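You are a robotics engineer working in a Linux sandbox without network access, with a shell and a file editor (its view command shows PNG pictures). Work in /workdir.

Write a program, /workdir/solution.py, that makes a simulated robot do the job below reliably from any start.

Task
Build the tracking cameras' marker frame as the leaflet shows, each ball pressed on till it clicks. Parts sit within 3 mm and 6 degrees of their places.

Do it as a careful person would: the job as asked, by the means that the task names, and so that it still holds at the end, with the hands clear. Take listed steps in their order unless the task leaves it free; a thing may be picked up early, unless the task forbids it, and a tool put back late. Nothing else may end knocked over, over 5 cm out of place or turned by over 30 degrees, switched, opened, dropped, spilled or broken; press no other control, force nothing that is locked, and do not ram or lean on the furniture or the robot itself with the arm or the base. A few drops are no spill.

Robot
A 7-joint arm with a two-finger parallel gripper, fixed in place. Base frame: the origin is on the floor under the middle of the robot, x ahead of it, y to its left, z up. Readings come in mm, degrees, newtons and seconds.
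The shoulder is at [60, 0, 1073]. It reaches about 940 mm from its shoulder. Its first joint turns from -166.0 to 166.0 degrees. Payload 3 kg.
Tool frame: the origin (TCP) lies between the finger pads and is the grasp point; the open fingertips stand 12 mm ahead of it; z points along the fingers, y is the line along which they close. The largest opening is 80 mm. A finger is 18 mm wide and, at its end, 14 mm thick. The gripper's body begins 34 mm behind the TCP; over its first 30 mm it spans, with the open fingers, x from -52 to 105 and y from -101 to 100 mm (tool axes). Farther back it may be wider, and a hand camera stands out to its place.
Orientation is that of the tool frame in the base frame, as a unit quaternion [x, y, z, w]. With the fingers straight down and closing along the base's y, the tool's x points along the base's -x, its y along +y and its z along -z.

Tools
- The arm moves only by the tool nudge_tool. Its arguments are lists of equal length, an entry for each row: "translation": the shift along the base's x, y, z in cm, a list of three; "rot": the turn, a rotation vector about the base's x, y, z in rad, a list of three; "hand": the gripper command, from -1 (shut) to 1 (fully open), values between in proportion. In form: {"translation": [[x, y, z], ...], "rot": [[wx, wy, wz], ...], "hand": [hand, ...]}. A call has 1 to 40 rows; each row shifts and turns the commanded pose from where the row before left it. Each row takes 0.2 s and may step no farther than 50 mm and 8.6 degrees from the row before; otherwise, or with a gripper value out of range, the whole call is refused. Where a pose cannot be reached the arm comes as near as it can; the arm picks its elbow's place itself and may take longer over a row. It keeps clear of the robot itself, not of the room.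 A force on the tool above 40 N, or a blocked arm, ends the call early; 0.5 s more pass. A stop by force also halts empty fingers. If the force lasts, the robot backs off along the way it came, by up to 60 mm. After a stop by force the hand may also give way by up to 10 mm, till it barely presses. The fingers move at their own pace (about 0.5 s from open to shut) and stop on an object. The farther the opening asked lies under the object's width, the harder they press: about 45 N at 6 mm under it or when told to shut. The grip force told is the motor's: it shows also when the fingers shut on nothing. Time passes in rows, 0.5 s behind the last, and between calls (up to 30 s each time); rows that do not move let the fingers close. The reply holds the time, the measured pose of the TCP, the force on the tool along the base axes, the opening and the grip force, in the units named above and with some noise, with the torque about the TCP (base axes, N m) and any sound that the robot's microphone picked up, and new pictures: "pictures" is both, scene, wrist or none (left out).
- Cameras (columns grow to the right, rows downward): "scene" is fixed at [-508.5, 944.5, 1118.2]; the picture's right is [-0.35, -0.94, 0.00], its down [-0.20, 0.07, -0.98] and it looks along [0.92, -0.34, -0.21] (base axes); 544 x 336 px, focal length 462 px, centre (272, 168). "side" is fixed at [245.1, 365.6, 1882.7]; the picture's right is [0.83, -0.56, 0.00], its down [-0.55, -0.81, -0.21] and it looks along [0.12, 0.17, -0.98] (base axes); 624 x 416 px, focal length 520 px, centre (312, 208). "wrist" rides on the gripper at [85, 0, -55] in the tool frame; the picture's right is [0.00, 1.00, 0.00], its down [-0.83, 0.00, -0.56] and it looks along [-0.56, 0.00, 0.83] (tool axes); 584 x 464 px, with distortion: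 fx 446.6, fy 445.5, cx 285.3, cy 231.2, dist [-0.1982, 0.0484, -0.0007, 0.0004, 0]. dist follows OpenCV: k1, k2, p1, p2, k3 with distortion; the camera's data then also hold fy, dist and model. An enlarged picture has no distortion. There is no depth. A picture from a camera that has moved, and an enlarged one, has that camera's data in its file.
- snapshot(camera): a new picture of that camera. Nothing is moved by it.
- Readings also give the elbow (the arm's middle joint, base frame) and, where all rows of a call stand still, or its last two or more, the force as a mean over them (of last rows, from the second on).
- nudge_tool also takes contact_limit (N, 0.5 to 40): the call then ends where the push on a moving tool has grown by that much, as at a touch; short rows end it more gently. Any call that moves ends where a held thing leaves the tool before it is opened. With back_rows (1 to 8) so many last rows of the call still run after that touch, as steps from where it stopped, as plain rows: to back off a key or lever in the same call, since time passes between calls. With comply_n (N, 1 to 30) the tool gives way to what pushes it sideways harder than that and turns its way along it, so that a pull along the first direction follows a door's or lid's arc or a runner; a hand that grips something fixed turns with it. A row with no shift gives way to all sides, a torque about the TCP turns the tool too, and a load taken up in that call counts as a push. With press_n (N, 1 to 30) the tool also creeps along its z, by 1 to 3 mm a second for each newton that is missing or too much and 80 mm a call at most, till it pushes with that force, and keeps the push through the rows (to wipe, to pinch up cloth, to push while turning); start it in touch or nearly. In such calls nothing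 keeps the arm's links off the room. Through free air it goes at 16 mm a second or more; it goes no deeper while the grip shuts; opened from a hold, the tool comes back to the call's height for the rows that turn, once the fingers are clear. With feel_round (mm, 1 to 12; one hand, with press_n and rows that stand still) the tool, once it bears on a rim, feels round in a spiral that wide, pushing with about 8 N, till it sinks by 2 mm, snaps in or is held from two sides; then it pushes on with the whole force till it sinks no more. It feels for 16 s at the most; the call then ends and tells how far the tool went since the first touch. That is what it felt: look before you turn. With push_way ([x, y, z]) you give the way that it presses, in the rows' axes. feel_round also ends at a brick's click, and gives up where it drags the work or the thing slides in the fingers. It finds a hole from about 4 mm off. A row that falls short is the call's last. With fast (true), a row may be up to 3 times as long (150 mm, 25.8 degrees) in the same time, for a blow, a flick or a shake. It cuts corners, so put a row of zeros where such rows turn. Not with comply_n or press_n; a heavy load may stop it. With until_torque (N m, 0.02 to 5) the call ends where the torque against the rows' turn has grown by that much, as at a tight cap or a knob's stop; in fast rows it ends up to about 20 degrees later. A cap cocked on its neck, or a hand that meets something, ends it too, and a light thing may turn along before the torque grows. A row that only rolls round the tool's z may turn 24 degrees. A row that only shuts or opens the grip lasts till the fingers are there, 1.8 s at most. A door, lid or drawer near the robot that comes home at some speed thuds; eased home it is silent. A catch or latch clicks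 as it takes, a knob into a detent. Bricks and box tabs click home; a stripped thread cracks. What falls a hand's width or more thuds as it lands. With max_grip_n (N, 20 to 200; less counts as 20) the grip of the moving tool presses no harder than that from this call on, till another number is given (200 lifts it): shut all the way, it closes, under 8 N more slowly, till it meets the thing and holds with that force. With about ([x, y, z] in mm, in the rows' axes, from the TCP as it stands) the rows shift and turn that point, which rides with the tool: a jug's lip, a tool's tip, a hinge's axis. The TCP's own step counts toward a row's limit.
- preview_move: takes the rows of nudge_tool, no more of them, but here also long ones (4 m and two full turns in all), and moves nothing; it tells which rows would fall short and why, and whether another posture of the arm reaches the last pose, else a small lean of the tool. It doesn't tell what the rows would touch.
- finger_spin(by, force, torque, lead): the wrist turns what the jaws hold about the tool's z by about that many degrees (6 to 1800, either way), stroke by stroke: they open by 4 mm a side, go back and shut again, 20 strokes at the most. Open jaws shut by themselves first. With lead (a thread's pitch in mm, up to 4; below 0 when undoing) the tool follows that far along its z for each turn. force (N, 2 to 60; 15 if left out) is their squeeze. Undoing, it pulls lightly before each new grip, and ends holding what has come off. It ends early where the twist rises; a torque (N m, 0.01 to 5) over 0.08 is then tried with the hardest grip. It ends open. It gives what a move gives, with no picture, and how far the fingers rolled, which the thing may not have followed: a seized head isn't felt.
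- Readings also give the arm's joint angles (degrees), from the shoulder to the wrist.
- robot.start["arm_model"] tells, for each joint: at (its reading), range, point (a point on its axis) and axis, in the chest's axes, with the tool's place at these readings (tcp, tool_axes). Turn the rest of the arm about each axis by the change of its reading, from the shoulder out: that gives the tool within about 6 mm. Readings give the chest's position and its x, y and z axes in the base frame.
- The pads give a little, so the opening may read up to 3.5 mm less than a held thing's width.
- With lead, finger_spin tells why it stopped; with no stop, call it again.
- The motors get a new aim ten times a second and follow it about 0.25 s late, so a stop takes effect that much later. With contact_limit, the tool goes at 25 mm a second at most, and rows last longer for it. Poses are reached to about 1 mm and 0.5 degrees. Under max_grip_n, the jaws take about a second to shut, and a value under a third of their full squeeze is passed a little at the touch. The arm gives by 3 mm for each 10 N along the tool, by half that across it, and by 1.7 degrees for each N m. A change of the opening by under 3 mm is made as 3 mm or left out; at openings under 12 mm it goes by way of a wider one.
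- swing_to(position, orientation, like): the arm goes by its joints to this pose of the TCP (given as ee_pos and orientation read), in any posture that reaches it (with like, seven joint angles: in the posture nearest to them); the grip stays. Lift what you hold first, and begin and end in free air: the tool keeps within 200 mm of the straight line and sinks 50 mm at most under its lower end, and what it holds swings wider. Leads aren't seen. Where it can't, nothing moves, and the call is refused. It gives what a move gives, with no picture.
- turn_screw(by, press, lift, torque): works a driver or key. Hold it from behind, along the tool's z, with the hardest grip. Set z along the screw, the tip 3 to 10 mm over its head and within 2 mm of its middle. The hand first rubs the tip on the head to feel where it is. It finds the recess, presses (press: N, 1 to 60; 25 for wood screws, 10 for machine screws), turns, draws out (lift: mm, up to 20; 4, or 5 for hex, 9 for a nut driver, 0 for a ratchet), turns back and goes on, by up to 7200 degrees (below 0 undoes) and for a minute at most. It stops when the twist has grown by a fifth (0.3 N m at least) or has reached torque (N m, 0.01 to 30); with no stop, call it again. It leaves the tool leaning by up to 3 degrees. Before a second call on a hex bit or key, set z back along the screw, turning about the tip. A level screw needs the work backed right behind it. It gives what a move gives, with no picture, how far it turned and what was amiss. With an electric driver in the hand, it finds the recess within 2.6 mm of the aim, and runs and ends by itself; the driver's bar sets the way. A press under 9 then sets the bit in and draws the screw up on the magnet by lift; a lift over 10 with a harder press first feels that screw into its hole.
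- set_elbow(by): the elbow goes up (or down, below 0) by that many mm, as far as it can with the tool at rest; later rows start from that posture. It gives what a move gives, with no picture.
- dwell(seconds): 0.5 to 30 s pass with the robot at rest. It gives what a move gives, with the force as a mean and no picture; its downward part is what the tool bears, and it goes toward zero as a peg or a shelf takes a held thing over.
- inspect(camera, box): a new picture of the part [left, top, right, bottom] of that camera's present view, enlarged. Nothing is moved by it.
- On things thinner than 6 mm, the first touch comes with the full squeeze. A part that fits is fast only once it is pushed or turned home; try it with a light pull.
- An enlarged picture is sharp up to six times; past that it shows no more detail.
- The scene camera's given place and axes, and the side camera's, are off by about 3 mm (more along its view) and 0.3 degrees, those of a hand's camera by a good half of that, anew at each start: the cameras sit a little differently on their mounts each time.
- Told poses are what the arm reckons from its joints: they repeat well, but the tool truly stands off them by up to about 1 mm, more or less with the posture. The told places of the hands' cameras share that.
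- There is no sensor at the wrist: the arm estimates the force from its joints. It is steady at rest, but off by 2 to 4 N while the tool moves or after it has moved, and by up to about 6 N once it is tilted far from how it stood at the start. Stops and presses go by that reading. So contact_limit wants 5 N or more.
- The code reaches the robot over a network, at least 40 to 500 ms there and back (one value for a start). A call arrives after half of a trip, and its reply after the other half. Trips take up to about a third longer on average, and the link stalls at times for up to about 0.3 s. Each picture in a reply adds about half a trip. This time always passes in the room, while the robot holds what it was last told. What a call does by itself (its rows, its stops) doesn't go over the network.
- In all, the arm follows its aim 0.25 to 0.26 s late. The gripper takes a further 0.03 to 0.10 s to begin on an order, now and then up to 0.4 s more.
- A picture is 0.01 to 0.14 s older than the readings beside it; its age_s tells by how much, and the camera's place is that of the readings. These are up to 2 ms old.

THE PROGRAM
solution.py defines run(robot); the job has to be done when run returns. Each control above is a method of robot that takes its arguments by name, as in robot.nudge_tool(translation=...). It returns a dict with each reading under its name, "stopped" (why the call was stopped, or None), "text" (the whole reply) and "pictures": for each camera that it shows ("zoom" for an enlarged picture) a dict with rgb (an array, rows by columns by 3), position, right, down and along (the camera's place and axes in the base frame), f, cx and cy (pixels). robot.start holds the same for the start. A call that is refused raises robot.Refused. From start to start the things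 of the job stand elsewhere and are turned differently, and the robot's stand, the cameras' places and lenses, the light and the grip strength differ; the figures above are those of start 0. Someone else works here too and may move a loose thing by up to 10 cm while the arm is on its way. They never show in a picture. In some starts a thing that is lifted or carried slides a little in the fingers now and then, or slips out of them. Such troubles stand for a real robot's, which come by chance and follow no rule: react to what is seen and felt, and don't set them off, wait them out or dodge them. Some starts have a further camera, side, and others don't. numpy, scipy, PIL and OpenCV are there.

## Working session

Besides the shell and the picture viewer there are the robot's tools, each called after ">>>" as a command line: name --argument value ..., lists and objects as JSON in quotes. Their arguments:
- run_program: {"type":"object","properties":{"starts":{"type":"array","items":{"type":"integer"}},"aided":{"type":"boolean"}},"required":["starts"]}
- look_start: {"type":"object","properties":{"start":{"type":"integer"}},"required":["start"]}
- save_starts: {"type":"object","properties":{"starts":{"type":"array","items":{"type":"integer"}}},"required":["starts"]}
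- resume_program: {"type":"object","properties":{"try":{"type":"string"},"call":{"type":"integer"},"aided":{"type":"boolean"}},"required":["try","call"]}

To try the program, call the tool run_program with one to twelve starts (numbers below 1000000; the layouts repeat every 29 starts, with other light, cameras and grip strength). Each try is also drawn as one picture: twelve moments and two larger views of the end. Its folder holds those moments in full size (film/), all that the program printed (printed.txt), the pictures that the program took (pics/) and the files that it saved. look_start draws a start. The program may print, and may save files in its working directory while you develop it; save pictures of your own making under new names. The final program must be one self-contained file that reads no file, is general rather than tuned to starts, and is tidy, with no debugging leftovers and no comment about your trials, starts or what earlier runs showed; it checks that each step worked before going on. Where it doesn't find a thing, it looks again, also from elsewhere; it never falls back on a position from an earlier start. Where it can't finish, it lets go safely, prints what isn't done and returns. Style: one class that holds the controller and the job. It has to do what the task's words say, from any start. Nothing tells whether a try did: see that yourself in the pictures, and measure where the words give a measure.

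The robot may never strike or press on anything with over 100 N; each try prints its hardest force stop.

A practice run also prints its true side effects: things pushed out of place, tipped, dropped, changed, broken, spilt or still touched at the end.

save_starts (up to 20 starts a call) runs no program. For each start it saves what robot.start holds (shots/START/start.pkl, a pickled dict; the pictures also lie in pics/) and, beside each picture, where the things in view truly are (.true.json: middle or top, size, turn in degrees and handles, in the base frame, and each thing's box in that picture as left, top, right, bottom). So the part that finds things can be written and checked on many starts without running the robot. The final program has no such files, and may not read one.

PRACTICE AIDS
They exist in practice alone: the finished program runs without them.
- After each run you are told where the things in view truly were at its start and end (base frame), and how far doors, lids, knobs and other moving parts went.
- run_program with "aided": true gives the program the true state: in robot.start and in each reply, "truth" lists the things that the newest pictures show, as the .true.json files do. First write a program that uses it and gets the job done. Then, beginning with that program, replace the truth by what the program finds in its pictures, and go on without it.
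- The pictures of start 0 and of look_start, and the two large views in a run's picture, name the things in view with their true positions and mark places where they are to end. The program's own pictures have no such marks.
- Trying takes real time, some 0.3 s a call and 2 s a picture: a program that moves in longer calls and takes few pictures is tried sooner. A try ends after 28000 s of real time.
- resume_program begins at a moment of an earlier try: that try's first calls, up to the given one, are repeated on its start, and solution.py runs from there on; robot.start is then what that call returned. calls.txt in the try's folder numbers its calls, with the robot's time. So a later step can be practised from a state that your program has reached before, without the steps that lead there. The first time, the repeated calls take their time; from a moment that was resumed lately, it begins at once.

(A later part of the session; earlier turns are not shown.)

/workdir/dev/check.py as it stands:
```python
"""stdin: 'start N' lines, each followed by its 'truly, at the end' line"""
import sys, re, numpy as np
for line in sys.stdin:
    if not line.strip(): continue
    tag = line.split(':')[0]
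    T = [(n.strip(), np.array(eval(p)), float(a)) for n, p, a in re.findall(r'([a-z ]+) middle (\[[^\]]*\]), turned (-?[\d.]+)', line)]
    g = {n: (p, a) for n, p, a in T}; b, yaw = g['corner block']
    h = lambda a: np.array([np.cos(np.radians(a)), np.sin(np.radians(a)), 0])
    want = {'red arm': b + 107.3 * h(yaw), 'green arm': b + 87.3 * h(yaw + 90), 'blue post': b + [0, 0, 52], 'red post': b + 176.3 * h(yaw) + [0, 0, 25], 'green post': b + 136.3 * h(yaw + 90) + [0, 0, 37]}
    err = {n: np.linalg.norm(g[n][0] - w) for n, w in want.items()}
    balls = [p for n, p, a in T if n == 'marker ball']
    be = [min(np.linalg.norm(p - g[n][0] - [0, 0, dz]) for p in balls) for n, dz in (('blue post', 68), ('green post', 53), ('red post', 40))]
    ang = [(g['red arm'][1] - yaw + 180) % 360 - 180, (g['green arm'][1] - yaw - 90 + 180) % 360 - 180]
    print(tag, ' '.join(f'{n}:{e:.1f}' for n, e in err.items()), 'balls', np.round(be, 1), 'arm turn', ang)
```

>>> run_program --starts '[251,252,253,254,255,256,257,258,259,260,261,262]' --aided false

```text
start 251: the program ran to its end; ended at 907 s after 584 calls; force stops 0; side effects: none; picture: runs/056_start251/film.png
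truly, at the start (base frame, mm): corner block middle [247.0, 740.0, 784.0], turned 79.0 degrees; red arm middle [419.0, 541.0, 784.0], turned 36.0 degrees; green arm middle [350.0, 631.0, 784.0], turned 25.0 degrees; green post middle [600.0, 409.0, 823.0], turned -22.0 degrees; blue post middle [651.0, 389.0, 838.0], turned -22.0 degrees; red post middle [606.0, 614.0, 805.0], turned 110.0 degrees; marker ball middle [680.0, 312.0, 811.0], turned -22.0 degrees; marker ball middle [629.0, 333.0, 811.0], turned -22.0 degrees; marker ball middle [578.0, 353.0, 811.0], turned -22.0 degrees
truly, at the end (base frame, mm): corner block middle [330.0, 716.0, 784.0], turned 165.0 degrees; red arm middle [226.0, 744.0, 784.0], turned 165.0 degrees; green arm middle [306.0, 632.0, 784.0], turned -106.0 degrees; green post middle [293.0, 585.0, 821.0], turned -15.0 degrees; blue post middle [330.0, 716.0, 836.0], turned -15.0 degrees; red post middle [159.0, 762.0, 809.0], turned 35.0 degrees; marker ball middle [159.0, 762.0, 849.0], turned -60.0 degrees; marker ball middle [330.0, 716.0, 904.0], turned -15.0 degrees; marker ball middle [293.0, 585.0, 874.0], turned -30.0 degrees; leaflet middle [457.0, 875.0, 907.0], turned -54.0 degrees
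Setback: the red arm has left the fingers.
Setback: the red arm is not where it was.
The frame is built.

start 252: the program ran to its end; ended at 853 s after 489 calls; force stops 0; side effects: none; picture: runs/056_start252/film.png
truly, at the start (base frame, mm): corner block middle [343.0, 591.0, 784.0], turned 52.0 degrees; red arm middle [104.0, 724.0, 784.0], turned 104.0 degrees; green arm middle [276.0, 777.0, 784.0], turned 126.0 degrees; green post middle [583.0, 475.0, 823.0], turned -22.0 degrees; blue post middle [634.0, 454.0, 838.0], turned -22.0 degrees; red post middle [455.0, 624.0, 805.0], turned 180.0 degrees; marker ball middle [663.0, 378.0, 811.0], turned -22.0 degrees; marker ball middle [612.0, 399.0, 811.0], turned -22.0 degrees; marker ball middle [561.0, 419.0, 811.0], turned -22.0 degrees
truly, at the end (base frame, mm): corner block middle [306.0, 551.0, 784.0], turned 12.0 degrees; red arm middle [410.0, 573.0, 784.0], turned 12.0 degrees; green arm middle [287.0, 635.0, 784.0], turned 102.0 degrees; green post middle [277.0, 683.0, 821.0], turned -17.0 degrees; blue post middle [305.0, 550.0, 836.0], turned -17.0 degrees; red post middle [477.0, 587.0, 809.0], turned -168.0 degrees; marker ball middle [477.0, 587.0, 849.0], turned -18.0 degrees; marker ball middle [305.0, 550.0, 904.0], turned -3.0 degrees; marker ball middle [277.0, 683.0, 874.0], turned -3.0 degrees; charging plug middle [524.0, 718.0, 778.0], turned 141.0 degrees; leaflet middle [331.0, 947.0, 907.0], turned -45.0 degrees; marker holder middle [623.0, 426.0, 788.0], turned -22.0 degrees
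Setback: the fingers did not get down to the red arm.
The frame is built.

start 253: the program ran to its end; ended at 637 s after 441 calls; force stops 0; side effects: none; picture: runs/056_start253/film.png
truly, at the start (base frame, mm): corner block middle [378.0, 353.0, 784.0], turned -103.0 degrees; red arm middle [91.0, 702.0, 784.0], turned 96.0 degrees; green arm middle [288.0, 569.0, 784.0], turned -163.0 degrees; green post middle [624.0, 367.0, 823.0], turned -53.0 degrees; blue post middle [657.0, 323.0, 838.0], turned -53.0 degrees; red post middle [465.0, 405.0, 805.0], turned 30.0 degrees; marker ball middle [642.0, 243.0, 811.0], turned -53.0 degrees; marker ball middle [609.0, 287.0, 811.0], turned -53.0 degrees; marker ball middle [576.0, 331.0, 811.0], turned -53.0 degrees; marker holder middle [633.0, 305.0, 788.0], turned -53.0 degrees
truly, at the end (base frame, mm): corner block middle [377.0, 410.0, 784.0], turned 29.0 degrees; red arm middle [471.0, 462.0, 784.0], turned 29.0 degrees; green arm middle [335.0, 485.0, 784.0], turned 119.0 degrees; green post middle [311.0, 528.0, 821.0], turned -46.0 degrees; blue post middle [377.0, 409.0, 836.0], turned -46.0 degrees; red post middle [531.0, 496.0, 809.0], turned 14.0 degrees; marker ball middle [377.0, 409.0, 904.0], turned -46.0 degrees; marker ball middle [531.0, 496.0, 849.0], turned -69.0 degrees; marker ball middle [311.0, 528.0, 874.0], turned -62.0 degrees; charging plug middle [524.0, 647.0, 778.0], turned 141.0 degrees; marker holder middle [633.0, 305.0, 788.0], turned -53.0 degrees; leaflet middle [355.0, 860.0, 907.0], turned -56.0 degrees
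The frame is built.

start 254: the program ran to its end; ended at 717 s after 492 calls; force stops 0; side effects: none; picture: runs/056_start254/film.png
truly, at the start (base frame, mm): corner block middle [383.0, 492.0, 784.0], turned -177.0 degrees; red arm middle [211.0, 663.0, 784.0], turned -42.0 degrees; green arm middle [291.0, 762.0, 784.0], turned 134.0 degrees; green post middle [560.0, 405.0, 823.0], turned -67.0 degrees; blue post middle [582.0, 354.0, 838.0], turned -67.0 degrees; red post middle [638.0, 198.0, 805.0], turned 148.0 degrees; marker ball middle [548.0, 280.0, 811.0], turned -67.0 degrees; marker ball middle [527.0, 331.0, 811.0], turned -67.0 degrees; marker ball middle [505.0, 381.0, 811.0], turned -67.0 degrees
truly, at the end (base frame, mm): corner block middle [450.0, 574.0, 784.0], turned 159.0 degrees; red arm middle [351.0, 612.0, 784.0], turned 159.0 degrees; green arm middle [418.0, 492.0, 784.0], turned -112.0 degrees; green post middle [400.0, 446.0, 821.0], turned -66.0 degrees; blue post middle [450.0, 573.0, 836.0], turned -66.0 degrees; red post middle [286.0, 637.0, 809.0], turned 142.0 degrees; marker ball middle [286.0, 637.0, 849.0], turned -66.0 degrees; marker ball middle [450.0, 573.0, 904.0], turned -96.0 degrees; marker ball middle [400.0, 446.0, 874.0], turned -66.0 degrees; charging plug middle [559.0, 683.0, 778.0], turned 141.0 degrees; marker holder middle [554.0, 342.0, 788.0], turned -67.0 degrees; leaflet middle [378.0, 936.0, 907.0], turned -54.0 degrees
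Setback: the block is not where it was.
The frame is built.

start 255: the program ran to its end; ended at 642 s after 448 calls; force stops 0; side effects: none; picture: runs/056_start255/film.png
truly, at the start (base frame, mm): corner block middle [606.0, 431.0, 784.0], turned 98.0 degrees; red arm middle [251.0, 639.0, 784.0], turned 112.0 degrees; green arm middle [324.0, 700.0, 784.0], turned -29.0 degrees; green post middle [755.0, 351.0, 823.0], turned -43.0 degrees; blue post middle [795.0, 314.0, 838.0], turned -43.0 degrees; red post middle [635.0, 247.0, 805.0], turned 73.0 degrees; marker ball middle [794.0, 232.0, 811.0], turned -43.0 degrees; marker ball middle [754.0, 270.0, 811.0], turned -43.0 degrees; marker ball middle [714.0, 308.0, 811.0], turned -43.0 degrees
truly, at the end (base frame, mm): corner block middle [460.0, 464.0, 784.0], turned -12.0 degrees; red arm middle [564.0, 442.0, 784.0], turned -12.0 degrees; green arm middle [477.0, 549.0, 784.0], turned 79.0 degrees; green post middle [487.0, 596.0, 821.0], turned -41.0 degrees; blue post middle [459.0, 464.0, 836.0], turned -56.0 degrees; red post middle [632.0, 428.0, 809.0], turned 61.0 degrees; marker ball middle [632.0, 428.0, 849.0], turned -87.0 degrees; marker ball middle [487.0, 596.0, 874.0], turned -26.0 degrees; marker ball middle [459.0, 464.0, 904.0], turned -27.0 degrees; charging plug middle [665.0, 648.0, 778.0], turned 141.0 degrees; leaflet middle [505.0, 862.0, 907.0], turned -36.0 degrees; marker holder middle [775.0, 292.0, 788.0], turned -43.0 degrees
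Setback: the block has left the fingers.
The frame is built.

start 256: the program ran to its end; ended at 657 s after 411 calls; force stops 0; side effects: none; picture: runs/056_start256/film.png
truly, at the start (base frame, mm): corner block middle [346.0, 497.0, 784.0], turned -130.0 degrees; red arm middle [404.0, 571.0, 784.0], turned -38.0 degrees; green arm middle [296.0, 723.0, 784.0], turned 121.0 degrees; green post middle [619.0, 341.0, 823.0], turned -40.0 degrees; blue post middle [661.0, 306.0, 838.0], turned -40.0 degrees; red post middle [586.0, 437.0, 805.0], turned 32.0 degrees; marker ball middle [665.0, 224.0, 811.0], turned -40.0 degrees; marker ball middle [623.0, 260.0, 811.0], turned -40.0 degrees; marker ball middle [581.0, 296.0, 811.0], turned -40.0 degrees; marker holder middle [642.0, 283.0, 788.0], turned -40.0 degrees
truly, at the end (base frame, mm): corner block middle [360.0, 479.0, 784.0], turned -3.0 degrees; red arm middle [466.0, 474.0, 784.0], turned -2.0 degrees; green arm middle [365.0, 566.0, 784.0], turned 87.0 degrees; green post middle [368.0, 615.0, 821.0], turned -33.0 degrees; blue post middle [359.0, 480.0, 836.0], turned -33.0 degrees; red post middle [535.0, 472.0, 809.0], turned 30.0 degrees; marker ball middle [368.0, 615.0, 874.0], turned -48.0 degrees; marker ball middle [359.0, 480.0, 904.0], turned -18.0 degrees; marker ball middle [535.0, 472.0, 849.0], turned -31.0 degrees; charging plug middle [559.0, 683.0, 778.0], turned 141.0 degrees; marker holder middle [642.0, 283.0, 788.0], turned -40.0 degrees
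The frame is built.

start 257: the program ran to its end; ended at 668 s after 414 calls; force stops 0; side effects: none; picture: runs/056_start257/film.png
truly, at the start (base frame, mm): corner block middle [586.0, 493.0, 784.0], turned -178.0 degrees; red arm middle [351.0, 645.0, 784.0], turned 112.0 degrees; green arm middle [436.0, 536.0, 784.0], turned -121.0 degrees; green post middle [685.0, 352.0, 823.0], turned -49.0 degrees; blue post middle [722.0, 310.0, 838.0], turned -49.0 degrees; red post middle [800.0, 318.0, 805.0], turned -56.0 degrees; marker ball middle [712.0, 230.0, 811.0], turned -49.0 degrees; marker ball middle [676.0, 271.0, 811.0], turned -49.0 degrees; marker ball middle [640.0, 313.0, 811.0], turned -49.0 degrees
truly, at the end (base frame, mm): corner block middle [624.0, 514.0, 784.0], turned 140.0 degrees; red arm middle [542.0, 583.0, 784.0], turned 140.0 degrees; green arm middle [568.0, 447.0, 784.0], turned -130.0 degrees; green post middle [536.0, 409.0, 821.0], turned -55.0 degrees; blue post middle [624.0, 514.0, 836.0], turned -55.0 degrees; red post middle [489.0, 627.0, 809.0], turned -66.0 degrees; marker ball middle [489.0, 627.0, 849.0], turned -55.0 degrees; marker ball middle [624.0, 514.0, 904.0], turned -40.0 degrees; marker ball middle [536.0, 409.0, 874.0], turned -40.0 degrees; charging plug middle [701.0, 683.0, 778.0], turned 141.0 degrees; marker holder middle [699.0, 291.0, 788.0], turned -49.0 degrees; leaflet middle [512.0, 890.0, 907.0], turned -35.0 degrees
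The frame is built.

start 258: the program ran to its end; ended at 768 s after 502 calls; force stops 0; side effects: none; picture: runs/056_start258/film.png
truly, at the start (base frame, mm): corner block middle [509.0, 589.0, 784.0], turned 11.0 degrees; red arm middle [291.0, 589.0, 784.0], turned -33.0 degrees; green arm middle [351.0, 754.0, 784.0], turned -27.0 degrees; green post middle [698.0, 425.0, 823.0], turned -20.0 degrees; blue post middle [749.0, 406.0, 838.0], turned -20.0 degrees; red post middle [536.0, 423.0, 805.0], turned 155.0 degrees; marker ball middle [781.0, 331.0, 811.0], turned -20.0 degrees; marker ball middle [729.0, 350.0, 811.0], turned -20.0 degrees; marker ball middle [677.0, 368.0, 811.0], turned -20.0 degrees
truly, at the end (base frame, mm): corner block middle [416.0, 512.0, 784.0], turned -9.0 degrees; red arm middle [522.0, 497.0, 784.0], turned -8.0 degrees; green arm middle [429.0, 598.0, 784.0], turned 82.0 degrees; green post middle [436.0, 646.0, 821.0], turned -23.0 degrees; blue post middle [415.0, 512.0, 836.0], turned -28.0 degrees; red post middle [590.0, 487.0, 809.0], turned 162.0 degrees; marker ball middle [590.0, 487.0, 849.0], turned -113.0 degrees; marker ball middle [436.0, 646.0, 874.0], turned -23.0 degrees; marker ball middle [415.0, 512.0, 904.0], turned -9.0 degrees; charging plug middle [630.0, 683.0, 778.0], turned 141.0 degrees; leaflet middle [469.0, 903.0, 907.0], turned -47.0 degrees; marker holder middle [739.0, 378.0, 788.0], turned -20.0 degrees
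Setback: the fingers did not get down to the block.
The frame is built.

start 259: the program ran to its end; ended at 553 s after 386 calls; force stops 0; side effects: none; picture: runs/056_start259/film.png
truly, at the start (base frame, mm): corner block middle [450.0, 555.0, 784.0], turned -62.0 degrees; red arm middle [199.0, 765.0, 784.0], turned 9.0 degrees; green arm middle [370.0, 683.0, 784.0], turned 17.0 degrees; green post middle [583.0, 458.0, 823.0], turned -72.0 degrees; blue post middle [599.0, 405.0, 838.0], turned -72.0 degrees; red post middle [722.0, 341.0, 805.0], turned 50.0 degrees; marker ball middle [559.0, 335.0, 811.0], turned -72.0 degrees; marker ball middle [542.0, 387.0, 811.0], turned -72.0 degrees; marker ball middle [525.0, 440.0, 811.0], turned -72.0 degrees
truly, at the end (base frame, mm): corner block middle [368.0, 555.0, 784.0], turned 10.0 degrees; red arm middle [473.0, 573.0, 784.0], turned 10.0 degrees; green arm middle [352.0, 640.0, 784.0], turned 100.0 degrees; green post middle [344.0, 688.0, 821.0], turned -64.0 degrees; blue post middle [368.0, 555.0, 836.0], turned -65.0 degrees; red post middle [541.0, 585.0, 809.0], turned 62.0 degrees; marker ball middle [344.0, 688.0, 874.0], turned -20.0 degrees; marker ball middle [541.0, 585.0, 849.0], turned -65.0 degrees; marker ball middle [368.0, 555.0, 904.0], turned -80.0 degrees; charging plug middle [594.0, 718.0, 778.0], turned 141.0 degrees; marker holder middle [571.0, 396.0, 788.0], turned -73.0 degrees; leaflet middle [459.0, 945.0, 907.0], turned -50.0 degrees
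The frame is built.

start 260: the program ran to its end; ended at 738 s after 464 calls; force stops 0; side effects: none; picture: runs/056_start260/film.png
truly, at the start (base frame, mm): corner block middle [295.0, 480.0, 784.0], turned -34.0 degrees; red arm middle [131.0, 715.0, 784.0], turned -178.0 degrees; green arm middle [290.0, 641.0, 784.0], turned 143.0 degrees; green post middle [562.0, 316.0, 823.0], turned -60.0 degrees; blue post middle [589.0, 268.0, 838.0], turned -60.0 degrees; red post middle [485.0, 513.0, 805.0], turned -112.0 degrees; marker ball middle [564.0, 190.0, 811.0], turned -60.0 degrees; marker ball middle [537.0, 238.0, 811.0], turned -60.0 degrees; marker ball middle [510.0, 286.0, 811.0], turned -60.0 degrees; marker holder middle [563.0, 253.0, 788.0], turned -60.0 degrees
truly, at the end (base frame, mm): corner block middle [292.0, 481.0, 784.0], turned 24.0 degrees; red arm middle [390.0, 523.0, 784.0], turned 24.0 degrees; green arm middle [257.0, 560.0, 784.0], turned 114.0 degrees; green post middle [237.0, 605.0, 821.0], turned -65.0 degrees; blue post middle [292.0, 480.0, 836.0], turned -66.0 degrees; red post middle [452.0, 550.0, 809.0], turned -103.0 degrees; marker ball middle [292.0, 480.0, 904.0], turned -51.0 degrees; marker ball middle [452.0, 550.0, 849.0], turned -51.0 degrees; marker ball middle [237.0, 605.0, 874.0], turned -60.0 degrees; leaflet middle [323.0, 852.0, 907.0], turned -54.0 degrees; charging plug middle [524.0, 647.0, 778.0], turned 141.0 degrees
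The frame is built.

start 261: the program ran to its end; ended at 990 s after 576 calls; force stops 0; side effects: none; picture: runs/056_start261/film.png
truly, at the start (base frame, mm): corner block middle [337.0, 597.0, 784.0], turned -24.0 degrees; red arm middle [214.0, 697.0, 784.0], turned -82.0 degrees; green arm middle [396.0, 722.0, 784.0], turned -33.0 degrees; green post middle [530.0, 498.0, 823.0], turned -61.0 degrees; blue post middle [556.0, 450.0, 838.0], turned -61.0 degrees; red post middle [640.0, 303.0, 805.0], turned -98.0 degrees; marker ball middle [531.0, 373.0, 811.0], turned -61.0 degrees; marker ball middle [504.0, 421.0, 811.0], turned -61.0 degrees; marker ball middle [477.0, 469.0, 811.0], turned -61.0 degrees
truly, at the end (base frame, mm): corner block middle [335.0, 600.0, 784.0], turned 4.0 degrees; red arm middle [441.0, 608.0, 784.0], turned 4.0 degrees; green arm middle [328.0, 687.0, 784.0], turned 94.0 degrees; green post middle [324.0, 736.0, 821.0], turned -126.0 degrees; blue post middle [335.0, 600.0, 836.0], turned -55.0 degrees; red post middle [510.0, 613.0, 809.0], turned -96.0 degrees; marker ball middle [324.0, 736.0, 874.0], turned -10.0 degrees; marker ball middle [510.0, 613.0, 849.0], turned -55.0 degrees; marker ball middle [335.0, 600.0, 904.0], turned -86.0 degrees; charging plug middle [559.0, 754.0, 778.0], turned 141.0 degrees; marker holder middle [530.0, 436.0, 788.0], turned -61.0 degrees; leaflet middle [392.0, 975.0, 907.0], turned -38.0 degrees
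Setback: the green post has left the fingers.
The frame is built.

start 262: the program ran to its end; ended at 621 s after 447 calls; force stops 0; side effects: none; picture: runs/056_start262/film.png
truly, at the start (base frame, mm): corner block middle [473.0, 378.0, 784.0], turned 56.0 degrees; red arm middle [279.0, 519.0, 784.0], turned 147.0 degrees; green arm middle [485.0, 516.0, 784.0], turned -48.0 degrees; green post middle [689.0, 343.0, 823.0], turned -10.0 degrees; blue post middle [743.0, 334.0, 838.0], turned -10.0 degrees; red post middle [633.0, 116.0, 805.0], turned 73.0 degrees; marker ball middle [787.0, 265.0, 811.0], turned -10.0 degrees; marker ball middle [733.0, 275.0, 811.0], turned -10.0 degrees; marker ball middle [679.0, 284.0, 811.0], turned -10.0 degrees
truly, at the end (base frame, mm): corner block middle [437.0, 355.0, 784.0], turned 29.0 degrees; red arm middle [530.0, 408.0, 784.0], turned 29.0 degrees; green arm middle [394.0, 430.0, 784.0], turned 120.0 degrees; green post middle [369.0, 473.0, 821.0], turned -15.0 degrees; blue post middle [437.0, 355.0, 836.0], turned -15.0 degrees; red post middle [590.0, 441.0, 809.0], turned 73.0 degrees; marker ball middle [590.0, 441.0, 849.0], turned -30.0 degrees; marker ball middle [369.0, 473.0, 874.0], turned 15.0 degrees; marker ball middle [437.0, 355.0, 904.0], turned -30.0 degrees; charging plug middle [594.0, 577.0, 778.0], turned 141.0 degrees; marker holder middle [738.0, 304.0, 788.0], turned -10.0 degrees; leaflet middle [434.0, 824.0, 907.0], turned -60.0 degrees
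The frame is built.
```

>>> run_program --starts '[263,264,265,266,268,269,270,271,272,273,274,296]' --aided false

```text
start 263: the program ran to its end; ended at 602 s after 415 calls; force stops 0; side effects: none; picture: runs/057_start263/film.png
truly, at the start (base frame, mm): corner block middle [555.0, 484.0, 784.0], turned -168.0 degrees; red arm middle [171.0, 705.0, 784.0], turned 128.0 degrees; green arm middle [353.0, 488.0, 784.0], turned -67.0 degrees; green post middle [578.0, 305.0, 823.0], turned -46.0 degrees; blue post middle [616.0, 266.0, 838.0], turned -46.0 degrees; red post middle [713.0, 454.0, 805.0], turned -137.0 degrees; marker ball middle [612.0, 185.0, 811.0], turned -46.0 degrees; marker ball middle [573.0, 224.0, 811.0], turned -46.0 degrees; marker ball middle [535.0, 264.0, 811.0], turned -46.0 degrees; marker holder middle [595.0, 245.0, 788.0], turned -46.0 degrees; charging plug middle [559.0, 683.0, 778.0], turned 141.0 degrees
truly, at the end (base frame, mm): corner block middle [455.0, 443.0, 784.0], turned -7.0 degrees; red arm middle [561.0, 430.0, 784.0], turned -7.0 degrees; green arm middle [465.0, 529.0, 784.0], turned 83.0 degrees; green post middle [470.0, 578.0, 821.0], turned -52.0 degrees; blue post middle [454.0, 442.0, 836.0], turned -52.0 degrees; red post middle [630.0, 421.0, 809.0], turned -39.0 degrees; marker ball middle [630.0, 421.0, 849.0], turned -37.0 degrees; marker ball middle [470.0, 578.0, 874.0], turned -7.0 degrees; marker ball middle [454.0, 442.0, 904.0], turned -22.0 degrees; charging plug middle [559.0, 683.0, 778.0], turned 141.0 degrees; marker holder middle [595.0, 245.0, 788.0], turned -46.0 degrees
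The frame is built.

start 264: the program ran to its end; ended at 851 s after 534 calls; force stops 0; side effects: none; picture: runs/057_start264/film.png
truly, at the start (base frame, mm): corner block middle [357.0, 694.0, 784.0], turned -44.0 degrees; red arm middle [461.0, 508.0, 784.0], turned -87.0 degrees; green arm middle [237.0, 744.0, 784.0], turned -99.0 degrees; green post middle [608.0, 356.0, 823.0], turned -50.0 degrees; blue post middle [643.0, 314.0, 838.0], turned -50.0 degrees; red post middle [581.0, 485.0, 805.0], turned 82.0 degrees; marker ball middle [633.0, 234.0, 811.0], turned -50.0 degrees; marker ball middle [598.0, 276.0, 811.0], turned -50.0 degrees; marker ball middle [562.0, 318.0, 811.0], turned -50.0 degrees
truly, at the end (base frame, mm): corner block middle [359.0, 559.0, 784.0], turned -33.0 degrees; red arm middle [447.0, 500.0, 784.0], turned -34.0 degrees; green arm middle [406.0, 632.0, 784.0], turned 57.0 degrees; green post middle [433.0, 673.0, 821.0], turned -52.0 degrees; blue post middle [359.0, 560.0, 836.0], turned -49.0 degrees; red post middle [504.0, 461.0, 809.0], turned 78.0 degrees; marker ball middle [504.0, 461.0, 849.0], turned -48.0 degrees; marker ball middle [433.0, 673.0, 874.0], turned -48.0 degrees; marker ball middle [359.0, 560.0, 904.0], turned -34.0 degrees; charging plug middle [595.0, 718.0, 778.0], turned 141.0 degrees; marker holder middle [620.0, 295.0, 788.0], turned -50.0 degrees; leaflet middle [436.0, 956.0, 907.0], turned -39.0 degrees
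Setback: the red arm has left the fingers.
Setback: the fingers did not get down to the red arm.
Setback: the red arm is not where it was.
The frame is built.

start 265: the program ran to its end; ended at 882 s after 549 calls; force stops 0; side effects: none; picture: runs/057_start265/film.png
truly, at the start (base frame, mm): corner block middle [351.0, 668.0, 784.0], turned -108.0 degrees; red arm middle [176.0, 731.0, 784.0], turned -26.0 degrees; green arm middle [254.0, 828.0, 784.0], turned 2.0 degrees; green post middle [580.0, 434.0, 823.0], turned -53.0 degrees; blue post middle [614.0, 390.0, 838.0], turned -53.0 degrees; red post middle [522.0, 526.0, 805.0], turned 178.0 degrees; marker ball middle [599.0, 310.0, 811.0], turned -53.0 degrees; marker ball middle [566.0, 354.0, 811.0], turned -53.0 degrees; marker ball middle [533.0, 398.0, 811.0], turned -53.0 degrees
truly, at the end (base frame, mm): corner block middle [356.0, 569.0, 784.0], turned 4.0 degrees; red arm middle [463.0, 576.0, 784.0], turned 4.0 degrees; green arm middle [350.0, 655.0, 784.0], turned 94.0 degrees; green post middle [347.0, 704.0, 821.0], turned -56.0 degrees; blue post middle [356.0, 568.0, 836.0], turned -56.0 degrees; red post middle [531.0, 581.0, 809.0], turned -177.0 degrees; marker ball middle [347.0, 704.0, 874.0], turned -11.0 degrees; marker ball middle [531.0, 581.0, 849.0], turned -56.0 degrees; marker ball middle [356.0, 568.0, 904.0], turned -56.0 degrees; charging plug middle [524.0, 789.0, 778.0], turned 141.0 degrees; marker holder middle [590.0, 372.0, 788.0], turned -53.0 degrees
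Setback: the fingers did not get down to the block.
The frame is built.

start 266: the program ran to its end; ended at 579 s after 388 calls; force stops 0; side effects: none; picture: runs/057_start266/film.png
truly, at the start (base frame, mm): corner block middle [360.0, 536.0, 784.0], turned -178.0 degrees; red arm middle [174.0, 768.0, 784.0], turned -152.0 degrees; green arm middle [277.0, 646.0, 784.0], turned 72.0 degrees; green post middle [495.0, 415.0, 823.0], turned -42.0 degrees; blue post middle [535.0, 378.0, 838.0], turned -42.0 degrees; red post middle [671.0, 239.0, 805.0], turned -2.0 degrees; marker ball middle [535.0, 297.0, 811.0], turned -42.0 degrees; marker ball middle [495.0, 334.0, 811.0], turned -42.0 degrees; marker ball middle [454.0, 371.0, 811.0], turned -42.0 degrees; marker holder middle [515.0, 356.0, 788.0], turned -42.0 degrees
truly, at the end (base frame, mm): corner block middle [341.0, 512.0, 784.0], turned 25.0 degrees; red arm middle [438.0, 557.0, 784.0], turned 24.0 degrees; green arm middle [304.0, 591.0, 784.0], turned 115.0 degrees; green post middle [283.0, 635.0, 821.0], turned -35.0 degrees; blue post middle [341.0, 512.0, 836.0], turned -35.0 degrees; red post middle [501.0, 585.0, 809.0], turned -8.0 degrees; marker ball middle [283.0, 635.0, 874.0], turned -50.0 degrees; marker ball middle [501.0, 585.0, 849.0], turned -51.0 degrees; marker ball middle [341.0, 512.0, 904.0], turned -50.0 degrees; charging plug middle [559.0, 683.0, 778.0], turned 141.0 degrees; marker holder middle [515.0, 356.0, 788.0], turned -42.0 degrees; leaflet middle [416.0, 928.0, 907.0], turned -30.0 degrees
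The frame is built.

start 268: the program ran to its end; ended at 753 s after 498 calls; force stops 0; side effects: none; picture: runs/057_start268/film.png
truly, at the start (base frame, mm): corner block middle [498.0, 511.0, 784.0], turned 99.0 degrees; red arm middle [188.0, 778.0, 784.0], turned -58.0 degrees; green arm middle [305.0, 820.0, 784.0], turned -160.0 degrees; green post middle [635.0, 424.0, 823.0], turned -54.0 degrees; blue post middle [667.0, 379.0, 838.0], turned -54.0 degrees; red post middle [561.0, 578.0, 805.0], turned 115.0 degrees; marker ball middle [650.0, 299.0, 811.0], turned -54.0 degrees; marker ball middle [618.0, 344.0, 811.0], turned -54.0 degrees; marker ball middle [586.0, 389.0, 811.0], turned -54.0 degrees
truly, at the end (base frame, mm): corner block middle [366.0, 602.0, 784.0], turned 11.0 degrees; red arm middle [470.0, 624.0, 784.0], turned 12.0 degrees; green arm middle [349.0, 687.0, 784.0], turned 101.0 degrees; green post middle [340.0, 735.0, 821.0], turned -49.0 degrees; blue post middle [365.0, 602.0, 836.0], turned -49.0 degrees; red post middle [537.0, 638.0, 809.0], turned 113.0 degrees; marker ball middle [537.0, 638.0, 849.0], turned -48.0 degrees; marker ball middle [340.0, 735.0, 874.0], turned -20.0 degrees; marker ball middle [365.0, 602.0, 904.0], turned -78.0 degrees; charging plug middle [594.0, 789.0, 778.0], turned 141.0 degrees; leaflet middle [428.0, 1000.0, 907.0], turned -33.0 degrees
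Setback: the block has left the fingers.
The frame is built.

start 269: the program ran to its end; ended at 685 s after 411 calls; force stops 0; side effects: none; picture: runs/057_start269/film.png
truly, at the start (base frame, mm): corner block middle [281.0, 527.0, 784.0], turned -133.0 degrees; red arm middle [289.0, 687.0, 784.0], turned -45.0 degrees; green arm middle [133.0, 760.0, 784.0], turned -109.0 degrees; green post middle [551.0, 368.0, 823.0], turned -34.0 degrees; blue post middle [596.0, 337.0, 838.0], turned -34.0 degrees; red post middle [568.0, 509.0, 805.0], turned -105.0 degrees; marker ball middle [609.0, 257.0, 811.0], turned -34.0 degrees; marker ball middle [563.0, 287.0, 811.0], turned -34.0 degrees; marker ball middle [517.0, 318.0, 811.0], turned -34.0 degrees; marker holder middle [580.0, 312.0, 788.0], turned -34.0 degrees
truly, at the end (base frame, mm): corner block middle [439.0, 587.0, 784.0], turned 170.0 degrees; red arm middle [333.0, 605.0, 784.0], turned 170.0 degrees; green arm middle [423.0, 501.0, 784.0], turned -100.0 degrees; green post middle [414.0, 453.0, 821.0], turned -41.0 degrees; blue post middle [438.0, 587.0, 836.0], turned -40.0 degrees; red post middle [265.0, 617.0, 809.0], turned -100.0 degrees; marker ball middle [265.0, 617.0, 849.0], turned -40.0 degrees; marker ball middle [414.0, 453.0, 874.0], turned -25.0 degrees; marker ball middle [438.0, 587.0, 904.0], turned -26.0 degrees; charging plug middle [524.0, 718.0, 778.0], turned 141.0 degrees; leaflet middle [344.0, 913.0, 907.0], turned -44.0 degrees; marker holder middle [580.0, 312.0, 788.0], turned -34.0 degrees
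The frame is built.

start 270: the program ran to its end; ended at 1004 s after 538 calls; force stops 0; side effects: none; picture: runs/057_start270/film.png
truly, at the start (base frame, mm): corner block middle [523.0, 517.0, 784.0], turned -109.0 degrees; red arm middle [420.0, 623.0, 784.0], turned -96.0 degrees; green arm middle [249.0, 695.0, 784.0], turned -174.0 degrees; green post middle [735.0, 464.0, 823.0], turned -48.0 degrees; blue post middle [772.0, 424.0, 838.0], turned -48.0 degrees; red post middle [672.0, 239.0, 805.0], turned 5.0 degrees; marker ball middle [765.0, 343.0, 811.0], turned -48.0 degrees; marker ball middle [728.0, 383.0, 811.0], turned -48.0 degrees; marker ball middle [691.0, 424.0, 811.0], turned -48.0 degrees
truly, at the end (base frame, mm): corner block middle [455.0, 466.0, 784.0], turned -44.0 degrees; red arm middle [532.0, 391.0, 784.0], turned -44.0 degrees; green arm middle [517.0, 528.0, 784.0], turned 45.0 degrees; green post middle [552.0, 563.0, 821.0], turned -89.0 degrees; blue post middle [455.0, 466.0, 836.0], turned -59.0 degrees; red post middle [582.0, 344.0, 809.0], turned 7.0 degrees; marker ball middle [582.0, 344.0, 849.0], turned -14.0 degrees; marker ball middle [552.0, 563.0, 874.0], turned -59.0 degrees; marker ball middle [455.0, 466.0, 904.0], turned -44.0 degrees; marker holder middle [750.0, 404.0, 788.0], turned -48.0 degrees; charging plug middle [630.0, 683.0, 778.0], turned 141.0 degrees
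Setback: the block is not where it was.
Setback: the red arm has left the fingers.
The frame is built.

start 271: the program ran to its end; ended at 774 s after 451 calls; force stops 0; side effects: none; picture: runs/057_start271/film.png
truly, at the start (base frame, mm): corner block middle [567.0, 37.0, 784.0], turned 56.0 degrees; red arm middle [569.0, 461.0, 784.0], turned -163.0 degrees; green arm middle [595.0, 275.0, 784.0], turned 38.0 degrees; green post middle [590.0, -152.0, 823.0], turned -99.0 degrees; blue post middle [582.0, -207.0, 838.0], turned -99.0 degrees; red post middle [826.0, -70.0, 805.0], turned 169.0 degrees; marker ball middle [514.0, -252.0, 811.0], turned -99.0 degrees; marker ball middle [522.0, -198.0, 811.0], turned -99.0 degrees; marker ball middle [531.0, -143.0, 811.0], turned -99.0 degrees; marker holder middle [552.0, -202.0, 788.0], turned -99.0 degrees
truly, at the end (base frame, mm): corner block middle [570.0, 31.0, 784.0], turned -30.0 degrees; red arm middle [663.0, -22.0, 784.0], turned -30.0 degrees; green arm middle [613.0, 107.0, 784.0], turned 60.0 degrees; green post middle [637.0, 149.0, 821.0], turned -108.0 degrees; blue post middle [569.0, 32.0, 836.0], turned -104.0 degrees; red post middle [722.0, -57.0, 809.0], turned 139.0 degrees; marker ball middle [637.0, 149.0, 874.0], turned -90.0 degrees; marker ball middle [722.0, -57.0, 849.0], turned -104.0 degrees; marker ball middle [569.0, 32.0, 904.0], turned -90.0 degrees; charging plug middle [828.0, 137.0, 778.0], turned 96.0 degrees; marker holder middle [552.0, -202.0, 788.0], turned -99.0 degrees
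Setback: the green arm has left the fingers.
The frame is built.

start 272: the program ran to its end; ended at 563 s after 404 calls; force stops 0; side effects: none; picture: runs/057_start272/film.png
truly, at the start (base frame, mm): corner block middle [394.0, 522.0, 784.0], turned 57.0 degrees; red arm middle [138.0, 794.0, 784.0], turned 95.0 degrees; green arm middle [239.0, 645.0, 784.0], turned 94.0 degrees; green post middle [548.0, 530.0, 823.0], turned -6.0 degrees; blue post middle [602.0, 524.0, 838.0], turned -6.0 degrees; red post middle [611.0, 293.0, 805.0], turned -170.0 degrees; marker ball middle [650.0, 458.0, 811.0], turned -6.0 degrees; marker ball middle [596.0, 464.0, 811.0], turned -6.0 degrees; marker ball middle [541.0, 470.0, 811.0], turned -6.0 degrees
truly, at the end (base frame, mm): corner block middle [313.0, 542.0, 784.0], turned 28.0 degrees; red arm middle [408.0, 593.0, 784.0], turned 28.0 degrees; green arm middle [271.0, 619.0, 784.0], turned 119.0 degrees; green post middle [246.0, 662.0, 821.0], turned -1.0 degrees; blue post middle [313.0, 542.0, 836.0], turned -2.0 degrees; red post middle [469.0, 625.0, 809.0], turned -172.0 degrees; marker ball middle [469.0, 625.0, 849.0], turned -17.0 degrees; marker ball middle [246.0, 662.0, 874.0], turned 13.0 degrees; marker ball middle [313.0, 542.0, 904.0], turned 28.0 degrees; charging plug middle [524.0, 718.0, 778.0], turned 141.0 degrees; leaflet middle [338.0, 911.0, 907.0], turned -42.0 degrees; marker holder middle [599.0, 494.0, 788.0], turned -6.0 degrees
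The frame is built.

start 273: the program ran to its end; ended at 700 s after 471 calls; force stops 0; side effects: none; picture: runs/057_start273/film.png
truly, at the start (base frame, mm): corner block middle [500.0, 427.0, 784.0], turned -162.0 degrees; red arm middle [356.0, 613.0, 784.0], turned -128.0 degrees; green arm middle [253.0, 754.0, 784.0], turned 91.0 degrees; green post middle [713.0, 438.0, 823.0], turned -64.0 degrees; blue post middle [737.0, 388.0, 838.0], turned -64.0 degrees; red post middle [479.0, 608.0, 805.0], turned -117.0 degrees; marker ball middle [708.0, 312.0, 811.0], turned -64.0 degrees; marker ball middle [683.0, 362.0, 811.0], turned -64.0 degrees; marker ball middle [659.0, 411.0, 811.0], turned -64.0 degrees
truly, at the end (base frame, mm): corner block middle [457.0, 449.0, 784.0], turned -47.0 degrees; red arm middle [529.0, 370.0, 784.0], turned -48.0 degrees; green arm middle [520.0, 507.0, 784.0], turned 43.0 degrees; green post middle [556.0, 540.0, 821.0], turned -77.0 degrees; blue post middle [457.0, 448.0, 836.0], turned -62.0 degrees; red post middle [575.0, 318.0, 809.0], turned -120.0 degrees; marker ball middle [457.0, 448.0, 904.0], turned -47.0 degrees; marker ball middle [575.0, 318.0, 849.0], turned -47.0 degrees; marker ball middle [556.0, 540.0, 874.0], turned -47.0 degrees; marker holder middle [710.0, 375.0, 788.0], turned -64.0 degrees; charging plug middle [595.0, 718.0, 778.0], turned 141.0 degrees
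Setback: the green arm has left the fingers.
The frame is built.

start 274: the program ran to its end; ended at 791 s after 457 calls; force stops 0; side effects: none; picture: runs/057_start274/film.png
truly, at the start (base frame, mm): corner block middle [501.0, 402.0, 784.0], turned 86.0 degrees; red arm middle [236.0, 609.0, 784.0], turned -58.0 degrees; green arm middle [407.0, 574.0, 784.0], turned -11.0 degrees; green post middle [633.0, 387.0, 823.0], turned -46.0 degrees; blue post middle [671.0, 347.0, 838.0], turned -46.0 degrees; red post middle [616.0, 188.0, 805.0], turned 66.0 degrees; marker ball middle [666.0, 266.0, 811.0], turned -46.0 degrees; marker ball middle [627.0, 306.0, 811.0], turned -46.0 degrees; marker ball middle [589.0, 345.0, 811.0], turned -46.0 degrees; marker holder middle [649.0, 326.0, 788.0], turned -46.0 degrees
truly, at the end (base frame, mm): corner block middle [432.0, 429.0, 784.0], turned 30.0 degrees; red arm middle [525.0, 484.0, 784.0], turned 30.0 degrees; green arm middle [388.0, 504.0, 784.0], turned 121.0 degrees; green post middle [363.0, 546.0, 821.0], turned -45.0 degrees; blue post middle [432.0, 429.0, 836.0], turned -44.0 degrees; red post middle [585.0, 519.0, 809.0], turned 66.0 degrees; marker ball middle [363.0, 546.0, 874.0], turned -44.0 degrees; marker ball middle [585.0, 519.0, 849.0], turned -45.0 degrees; marker ball middle [432.0, 429.0, 904.0], turned -60.0 degrees; charging plug middle [595.0, 647.0, 778.0], turned 141.0 degrees; marker holder middle [649.0, 326.0, 788.0], turned -46.0 degrees; leaflet middle [418.0, 829.0, 907.0], turned -41.0 degrees
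Setback: the block is not where it was.
Setback: the block has left the fingers.
The frame is built.

start 296: the program ran to its end; ended at 1169 s after 646 calls; force stops 0; side effects: none; picture: runs/057_start296/film.png
truly, at the start (base frame, mm): corner block middle [753.0, 325.0, 784.0], turned 95.0 degrees; red arm middle [753.0, 530.0, 784.0], turned -107.0 degrees; green arm middle [894.0, 303.0, 784.0], turned -73.0 degrees; green post middle [769.0, 65.0, 823.0], turned -73.0 degrees; blue post middle [785.0, 12.0, 838.0], turned -73.0 degrees; red post middle [851.0, 144.0, 805.0], turned 56.0 degrees; marker ball middle [743.0, -57.0, 811.0], turned -73.0 degrees; marker ball middle [728.0, -5.0, 811.0], turned -73.0 degrees; marker ball middle [712.0, 48.0, 811.0], turned -73.0 degrees
truly, at the end (base frame, mm): corner block middle [813.0, 224.0, 784.0], turned 123.0 degrees; red arm middle [754.0, 313.0, 784.0], turned 123.0 degrees; green arm middle [740.0, 176.0, 784.0], turned -147.0 degrees; green post middle [700.0, 149.0, 821.0], turned -86.0 degrees; blue post middle [813.0, 224.0, 836.0], turned -57.0 degrees; red post middle [716.0, 370.0, 809.0], turned 30.0 degrees; marker ball middle [813.0, 224.0, 904.0], turned -42.0 degrees; marker ball middle [700.0, 149.0, 874.0], turned -72.0 degrees; marker ball middle [716.0, 370.0, 849.0], turned -56.0 degrees; marker holder middle [756.0, 4.0, 788.0], turned -73.0 degrees; charging plug middle [1028.0, 187.0, 778.0], turned 96.0 degrees; leaflet middle [1068.0, 484.0, 907.0], turned -89.0 degrees
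Setback: the green arm is not where it was.
The frame is built.
```

```bash
cd /workdir && python dev/check.py <<'EOF'
263: corner block middle [455.0, 443.0, 784.0], turned -7.0 degrees; red arm middle [561.0, 430.0, 784.0], turned -7.0 degrees; green arm middle [465.0, 529.0, 784.0], turned 83.0 degrees; green post middle [470.0, 578.0, 821.0], turned -52.0 degrees; blue post middle [454.0, 442.0, 836.0], turned -52.0 degrees; red post middle [630.0, 421.0, 809.0], turned -39.0 degrees; marker ball middle [630.0, 421.0, 849.0], turned -37.0 degrees; marker ball middle [470.0, 578.0, 874.0], turned -7.0 degrees; marker ball middle [454.0, 442.0, 904.0], turned -22.0
264: corner block middle [359.0, 559.0, 784.0], turned -33.0 degrees; red arm middle [447.0, 500.0, 784.0], turned -34.0 degrees; green arm middle [406.0, 632.0, 784.0], turned 57.0 degrees; green post middle [433.0, 673.0, 821.0], turned -52.0 degrees; blue post middle [359.0, 560.0, 836.0], turned -49.0 degrees; red post middle [504.0, 461.0, 809.0], turned 78.0 degrees; marker ball middle [504.0, 461.0, 849.0], turned -48.0 degrees; marker ball middle [433.0, 673.0, 874.0], turned -48.0 degrees; marker ball middle [359.0, 560.0, 904.0], turned -34.0
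265: corner block middle [356.0, 569.0, 784.0], turned 4.0 degrees; red arm middle [463.0, 576.0, 784.0], turned 4.0 degrees; green arm middle [350.0, 655.0, 784.0], turned 94.0 degrees; green post middle [347.0, 704.0, 821.0], turned -56.0 degrees; blue post middle [356.0, 568.0, 836.0], turned -56.0 degrees; red post middle [531.0, 581.0, 809.0], turned -177.0 degrees; marker ball middle [347.0, 704.0, 874.0], turned -11.0 degrees; marker ball middle [531.0, 581.0, 849.0], turned -56.0 degrees; marker ball middle [356.0, 568.0, 904.0], turned -56.0
266: corner block middle [341.0, 512.0, 784.0], turned 25.0 degrees; red arm middle [438.0, 557.0, 784.0], turned 24.0 degrees; green arm middle [304.0, 591.0, 784.0], turned 115.0 degrees; green post middle [283.0, 635.0, 821.0], turned -35.0 degrees; blue post middle [341.0, 512.0, 836.0], turned -35.0 degrees; red post middle [501.0, 585.0, 809.0], turned -8.0 degrees; marker ball middle [283.0, 635.0, 874.0], turned -50.0 degrees; marker ball middle [501.0, 585.0, 849.0], turned -51.0 degrees; marker ball middle [341.0, 512.0, 904.0], turned -50.0
268: corner block middle [366.0, 602.0, 784.0], turned 11.0 degrees; red arm middle [470.0, 624.0, 784.0], turned 12.0 degrees; green arm middle [349.0, 687.0, 784.0], turned 101.0 degrees; green post middle [340.0, 735.0, 821.0], turned -49.0 degrees; blue post middle [365.0, 602.0, 836.0], turned -49.0 degrees; red post middle [537.0, 638.0, 809.0], turned 113.0 degrees; marker ball middle [537.0, 638.0, 849.0], turned -48.0 degrees; marker ball middle [340.0, 735.0, 874.0], turned -20.0 degrees; marker ball middle [365.0, 602.0, 904.0], turned -78.0
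269: corner block middle [439.0, 587.0, 784.0], turned 170.0 degrees; red arm middle [333.0, 605.0, 784.0], turned 170.0 degrees; green arm middle [423.0, 501.0, 784.0], turned -100.0 degrees; green post middle [414.0, 453.0, 821.0], turned -41.0 degrees; blue post middle [438.0, 587.0, 836.0], turned -40.0 degrees; red post middle [265.0, 617.0, 809.0], turned -100.0 degrees; marker ball middle [265.0, 617.0, 849.0], turned -40.0 degrees; marker ball middle [414.0, 453.0, 874.0], turned -25.0 degrees; marker ball middle [438.0, 587.0, 904.0], turned -26.0
270: corner block middle [455.0, 466.0, 784.0], turned -44.0 degrees; red arm middle [532.0, 391.0, 784.0], turned -44.0 degrees; green arm middle [517.0, 528.0, 784.0], turned 45.0 degrees; green post middle [552.0, 563.0, 821.0], turned -89.0 degrees; blue post middle [455.0, 466.0, 836.0], turned -59.0 degrees; red post middle [582.0, 344.0, 809.0], turned 7.0 degrees; marker ball middle [582.0, 344.0, 849.0], turned -14.0 degrees; marker ball middle [552.0, 563.0, 874.0], turned -59.0 degrees; marker ball middle [455.0, 466.0, 904.0], turned -44.0
271: corner block middle [570.0, 31.0, 784.0], turned -30.0 degrees; red arm middle [663.0, -22.0, 784.0], turned -30.0 degrees; green arm middle [613.0, 107.0, 784.0], turned 60.0 degrees; green post middle [637.0, 149.0, 821.0], turned -108.0 degrees; blue post middle [569.0, 32.0, 836.0], turned -104.0 degrees; red post middle [722.0, -57.0, 809.0], turned 139.0 degrees; marker ball middle [637.0, 149.0, 874.0], turned -90.0 degrees; marker ball middle [722.0, -57.0, 849.0], turned -104.0 degrees; marker ball middle [569.0, 32.0, 904.0], turned -90.0
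272: corner block middle [313.0, 542.0, 784.0], turned 28.0 degrees; red arm middle [408.0, 593.0, 784.0], turned 28.0 degrees; green arm middle [271.0, 619.0, 784.0], turned 119.0 degrees; green post middle [246.0, 662.0, 821.0], turned -1.0 degrees; blue post middle [313.0, 542.0, 836.0], turned -2.0 degrees; red post middle [469.0, 625.0, 809.0], turned -172.0 degrees; marker ball middle [469.0, 625.0, 849.0], turned -17.0 degrees; marker ball middle [246.0, 662.0, 874.0], turned 13.0 degrees; marker ball middle [313.0, 542.0, 904.0], turned 28.0
273: corner block middle [457.0, 449.0, 784.0], turned -47.0 degrees; red arm middle [529.0, 370.0, 784.0], turned -48.0 degrees; green arm middle [520.0, 507.0, 784.0], turned 43.0 degrees; green post middle [556.0, 540.0, 821.0], turned -77.0 degrees; blue post middle [457.0, 448.0, 836.0], turned -62.0 degrees; red post middle [575.0, 318.0, 809.0], turned -120.0 degrees; marker ball middle [457.0, 448.0, 904.0], turned -47.0 degrees; marker ball middle [575.0, 318.0, 849.0], turned -47.0 degrees; marker ball middle [556.0, 540.0, 874.0], turned -47.0
274: corner block middle [432.0, 429.0, 784.0], turned 30.0 degrees; red arm middle [525.0, 484.0, 784.0], turned 30.0 degrees; green arm middle [388.0, 504.0, 784.0], turned 121.0 degrees; green post middle [363.0, 546.0, 821.0], turned -45.0 degrees; blue post middle [432.0, 429.0, 836.0], turned -44.0 degrees; red post middle [585.0, 519.0, 809.0], turned 66.0 degrees; marker ball middle [363.0, 546.0, 874.0], turned -44.0 degrees; marker ball middle [585.0, 519.0, 849.0], turned -45.0 degrees; marker ball middle [432.0, 429.0, 904.0], turned -60.0
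296: corner block middle [813.0, 224.0, 784.0], turned 123.0 degrees; red arm middle [754.0, 313.0, 784.0], turned 123.0 degrees; green arm middle [740.0, 176.0, 784.0], turned -147.0 degrees; green post middle [700.0, 149.0, 821.0], turned -86.0 degrees; blue post middle [813.0, 224.0, 836.0], turned -57.0 degrees; red post middle [716.0, 370.0, 809.0], turned 30.0 degrees; marker ball middle [813.0, 224.0, 904.0], turned -42.0 degrees; marker ball middle [700.0, 149.0, 874.0], turned -72.0 degrees; marker ball middle [716.0, 370.0, 849.0], turned -56.0
EOF
for p in "left the fingers" "not where it was" "did not get down" "did not meet" "frame is built"; do echo "$p: $(grep -l "$p" runs/05[4-7]_*/printed.txt | wc -l)"; done
cmp solution.py runs/057_start296/solution.py && cmp solution.py runs/054_start227/solution.py && echo identical
grep -c "^class " solution.py; grep -n "open(\|pickle\|truth\|TODO" solution.py; python -m pyflakes solution.py 2>&1 | head; grep -n "#" solution.py | cut -c1-150; grep -hv "s nudge_tool$\|s snapshot$\|s swing_to$" runs/057_start265/calls.txt | head
```

```text
263 red arm:0.5 green arm:0.9 blue post:1.4 red post:0.5 green post:1.6 balls [0. 0. 0.] arm turn [0.0, 0.0]
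264 red arm:2.1 green arm:0.6 blue post:1.0 red post:3.5 green post:0.4 balls [0. 0. 0.] arm turn [-1.0, 0.0]
265 red arm:0.5 green arm:1.1 blue post:1.0 red post:0.9 green post:1.1 balls [0. 0. 0.] arm turn [0.0, 0.0]
266 red arm:0.4 green arm:0.2 blue post:0.0 red post:1.5 green post:0.7 balls [0. 0. 0.] arm turn [-1.0, 0.0]
268 red arm:2.0 green arm:0.8 blue post:1.0 red post:3.1 green post:0.8 balls [0. 0. 0.] arm turn [1.0, 0.0]
269 red arm:0.7 green arm:0.8 blue post:1.0 red post:0.7 green post:1.4 balls [0. 0. 0.] arm turn [0.0, 0.0]
270 red arm:0.5 green arm:1.6 blue post:0.0 red post:0.5 green post:2.5 balls [0. 0. 0.] arm turn [0.0, -1.0]
271 red arm:0.7 green arm:0.8 blue post:1.4 red post:0.7 green post:1.2 balls [0. 0. 0.] arm turn [0.0, 0.0]
272 red arm:0.7 green arm:1.0 blue post:0.0 red post:0.4 green post:3.0 balls [0. 0. 0.] arm turn [0.0, 1.0]
273 red arm:1.3 green arm:1.8 blue post:1.0 red post:3.0 green post:2.1 balls [0. 0. 0.] arm turn [-1.0, 0.0]
274 red arm:1.4 green arm:0.7 blue post:0.0 red post:1.9 green post:1.3 balls [0. 0. 0.] arm turn [0.0, 1.0]
296 red arm:1.1 green arm:0.5 blue post:0.0 red post:2.1 green post:1.5 balls [0. 0. 0.] arm turn [0.0, 0.0]
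left the fingers: 14
not where it was: 9
did not get down: 4
did not meet: 1
frame is built: 48
identical
1
python3.13: No module named pyflakes
120:# The tilt of a part that lies on its side. A ball may also rest with its collar in the air.
152:# Weights of R, G and B that come out higher on a piece than around it.
398:# Coloured patches of the leaflet's drawing "from above", by their corners.
671:# Beyond this turn of the fifth joint the wrist is bent over backwards, and the way there is cramped.
790:# Each part with the one that carries it, in the leaflet's order.
802:# sag: the room kept under a carried part, as it may slide down.
803:# firm and loose: how far a part may be off in the fingers, as taken and once it has moved in them.
804:# slips: the slides, rolls and pitches from which a part that has moved is sought.
815:# The same for a part that has got to the edge of the pads; doubt: how many times better it must match.
825:# How far out the hand goes, and how far it tilts, to look over the table.
829:# Where a part is tried till it goes in: twice at the aim, then on a honeycomb round it, from the middle outwards.
974:    # Moving
1121:    # Seeing
1319:    # Planning
1441:        # Round parts roll if they fall, so their seats are kept away from the table's edge and from other things.
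1490:        # Two arms that lie side by side leave the fingers no room to take either.
1532:    # Handling
1604:        # A short post shows too little to be measured, unless it has slid out from between the fingers.
1729:    # The job
```

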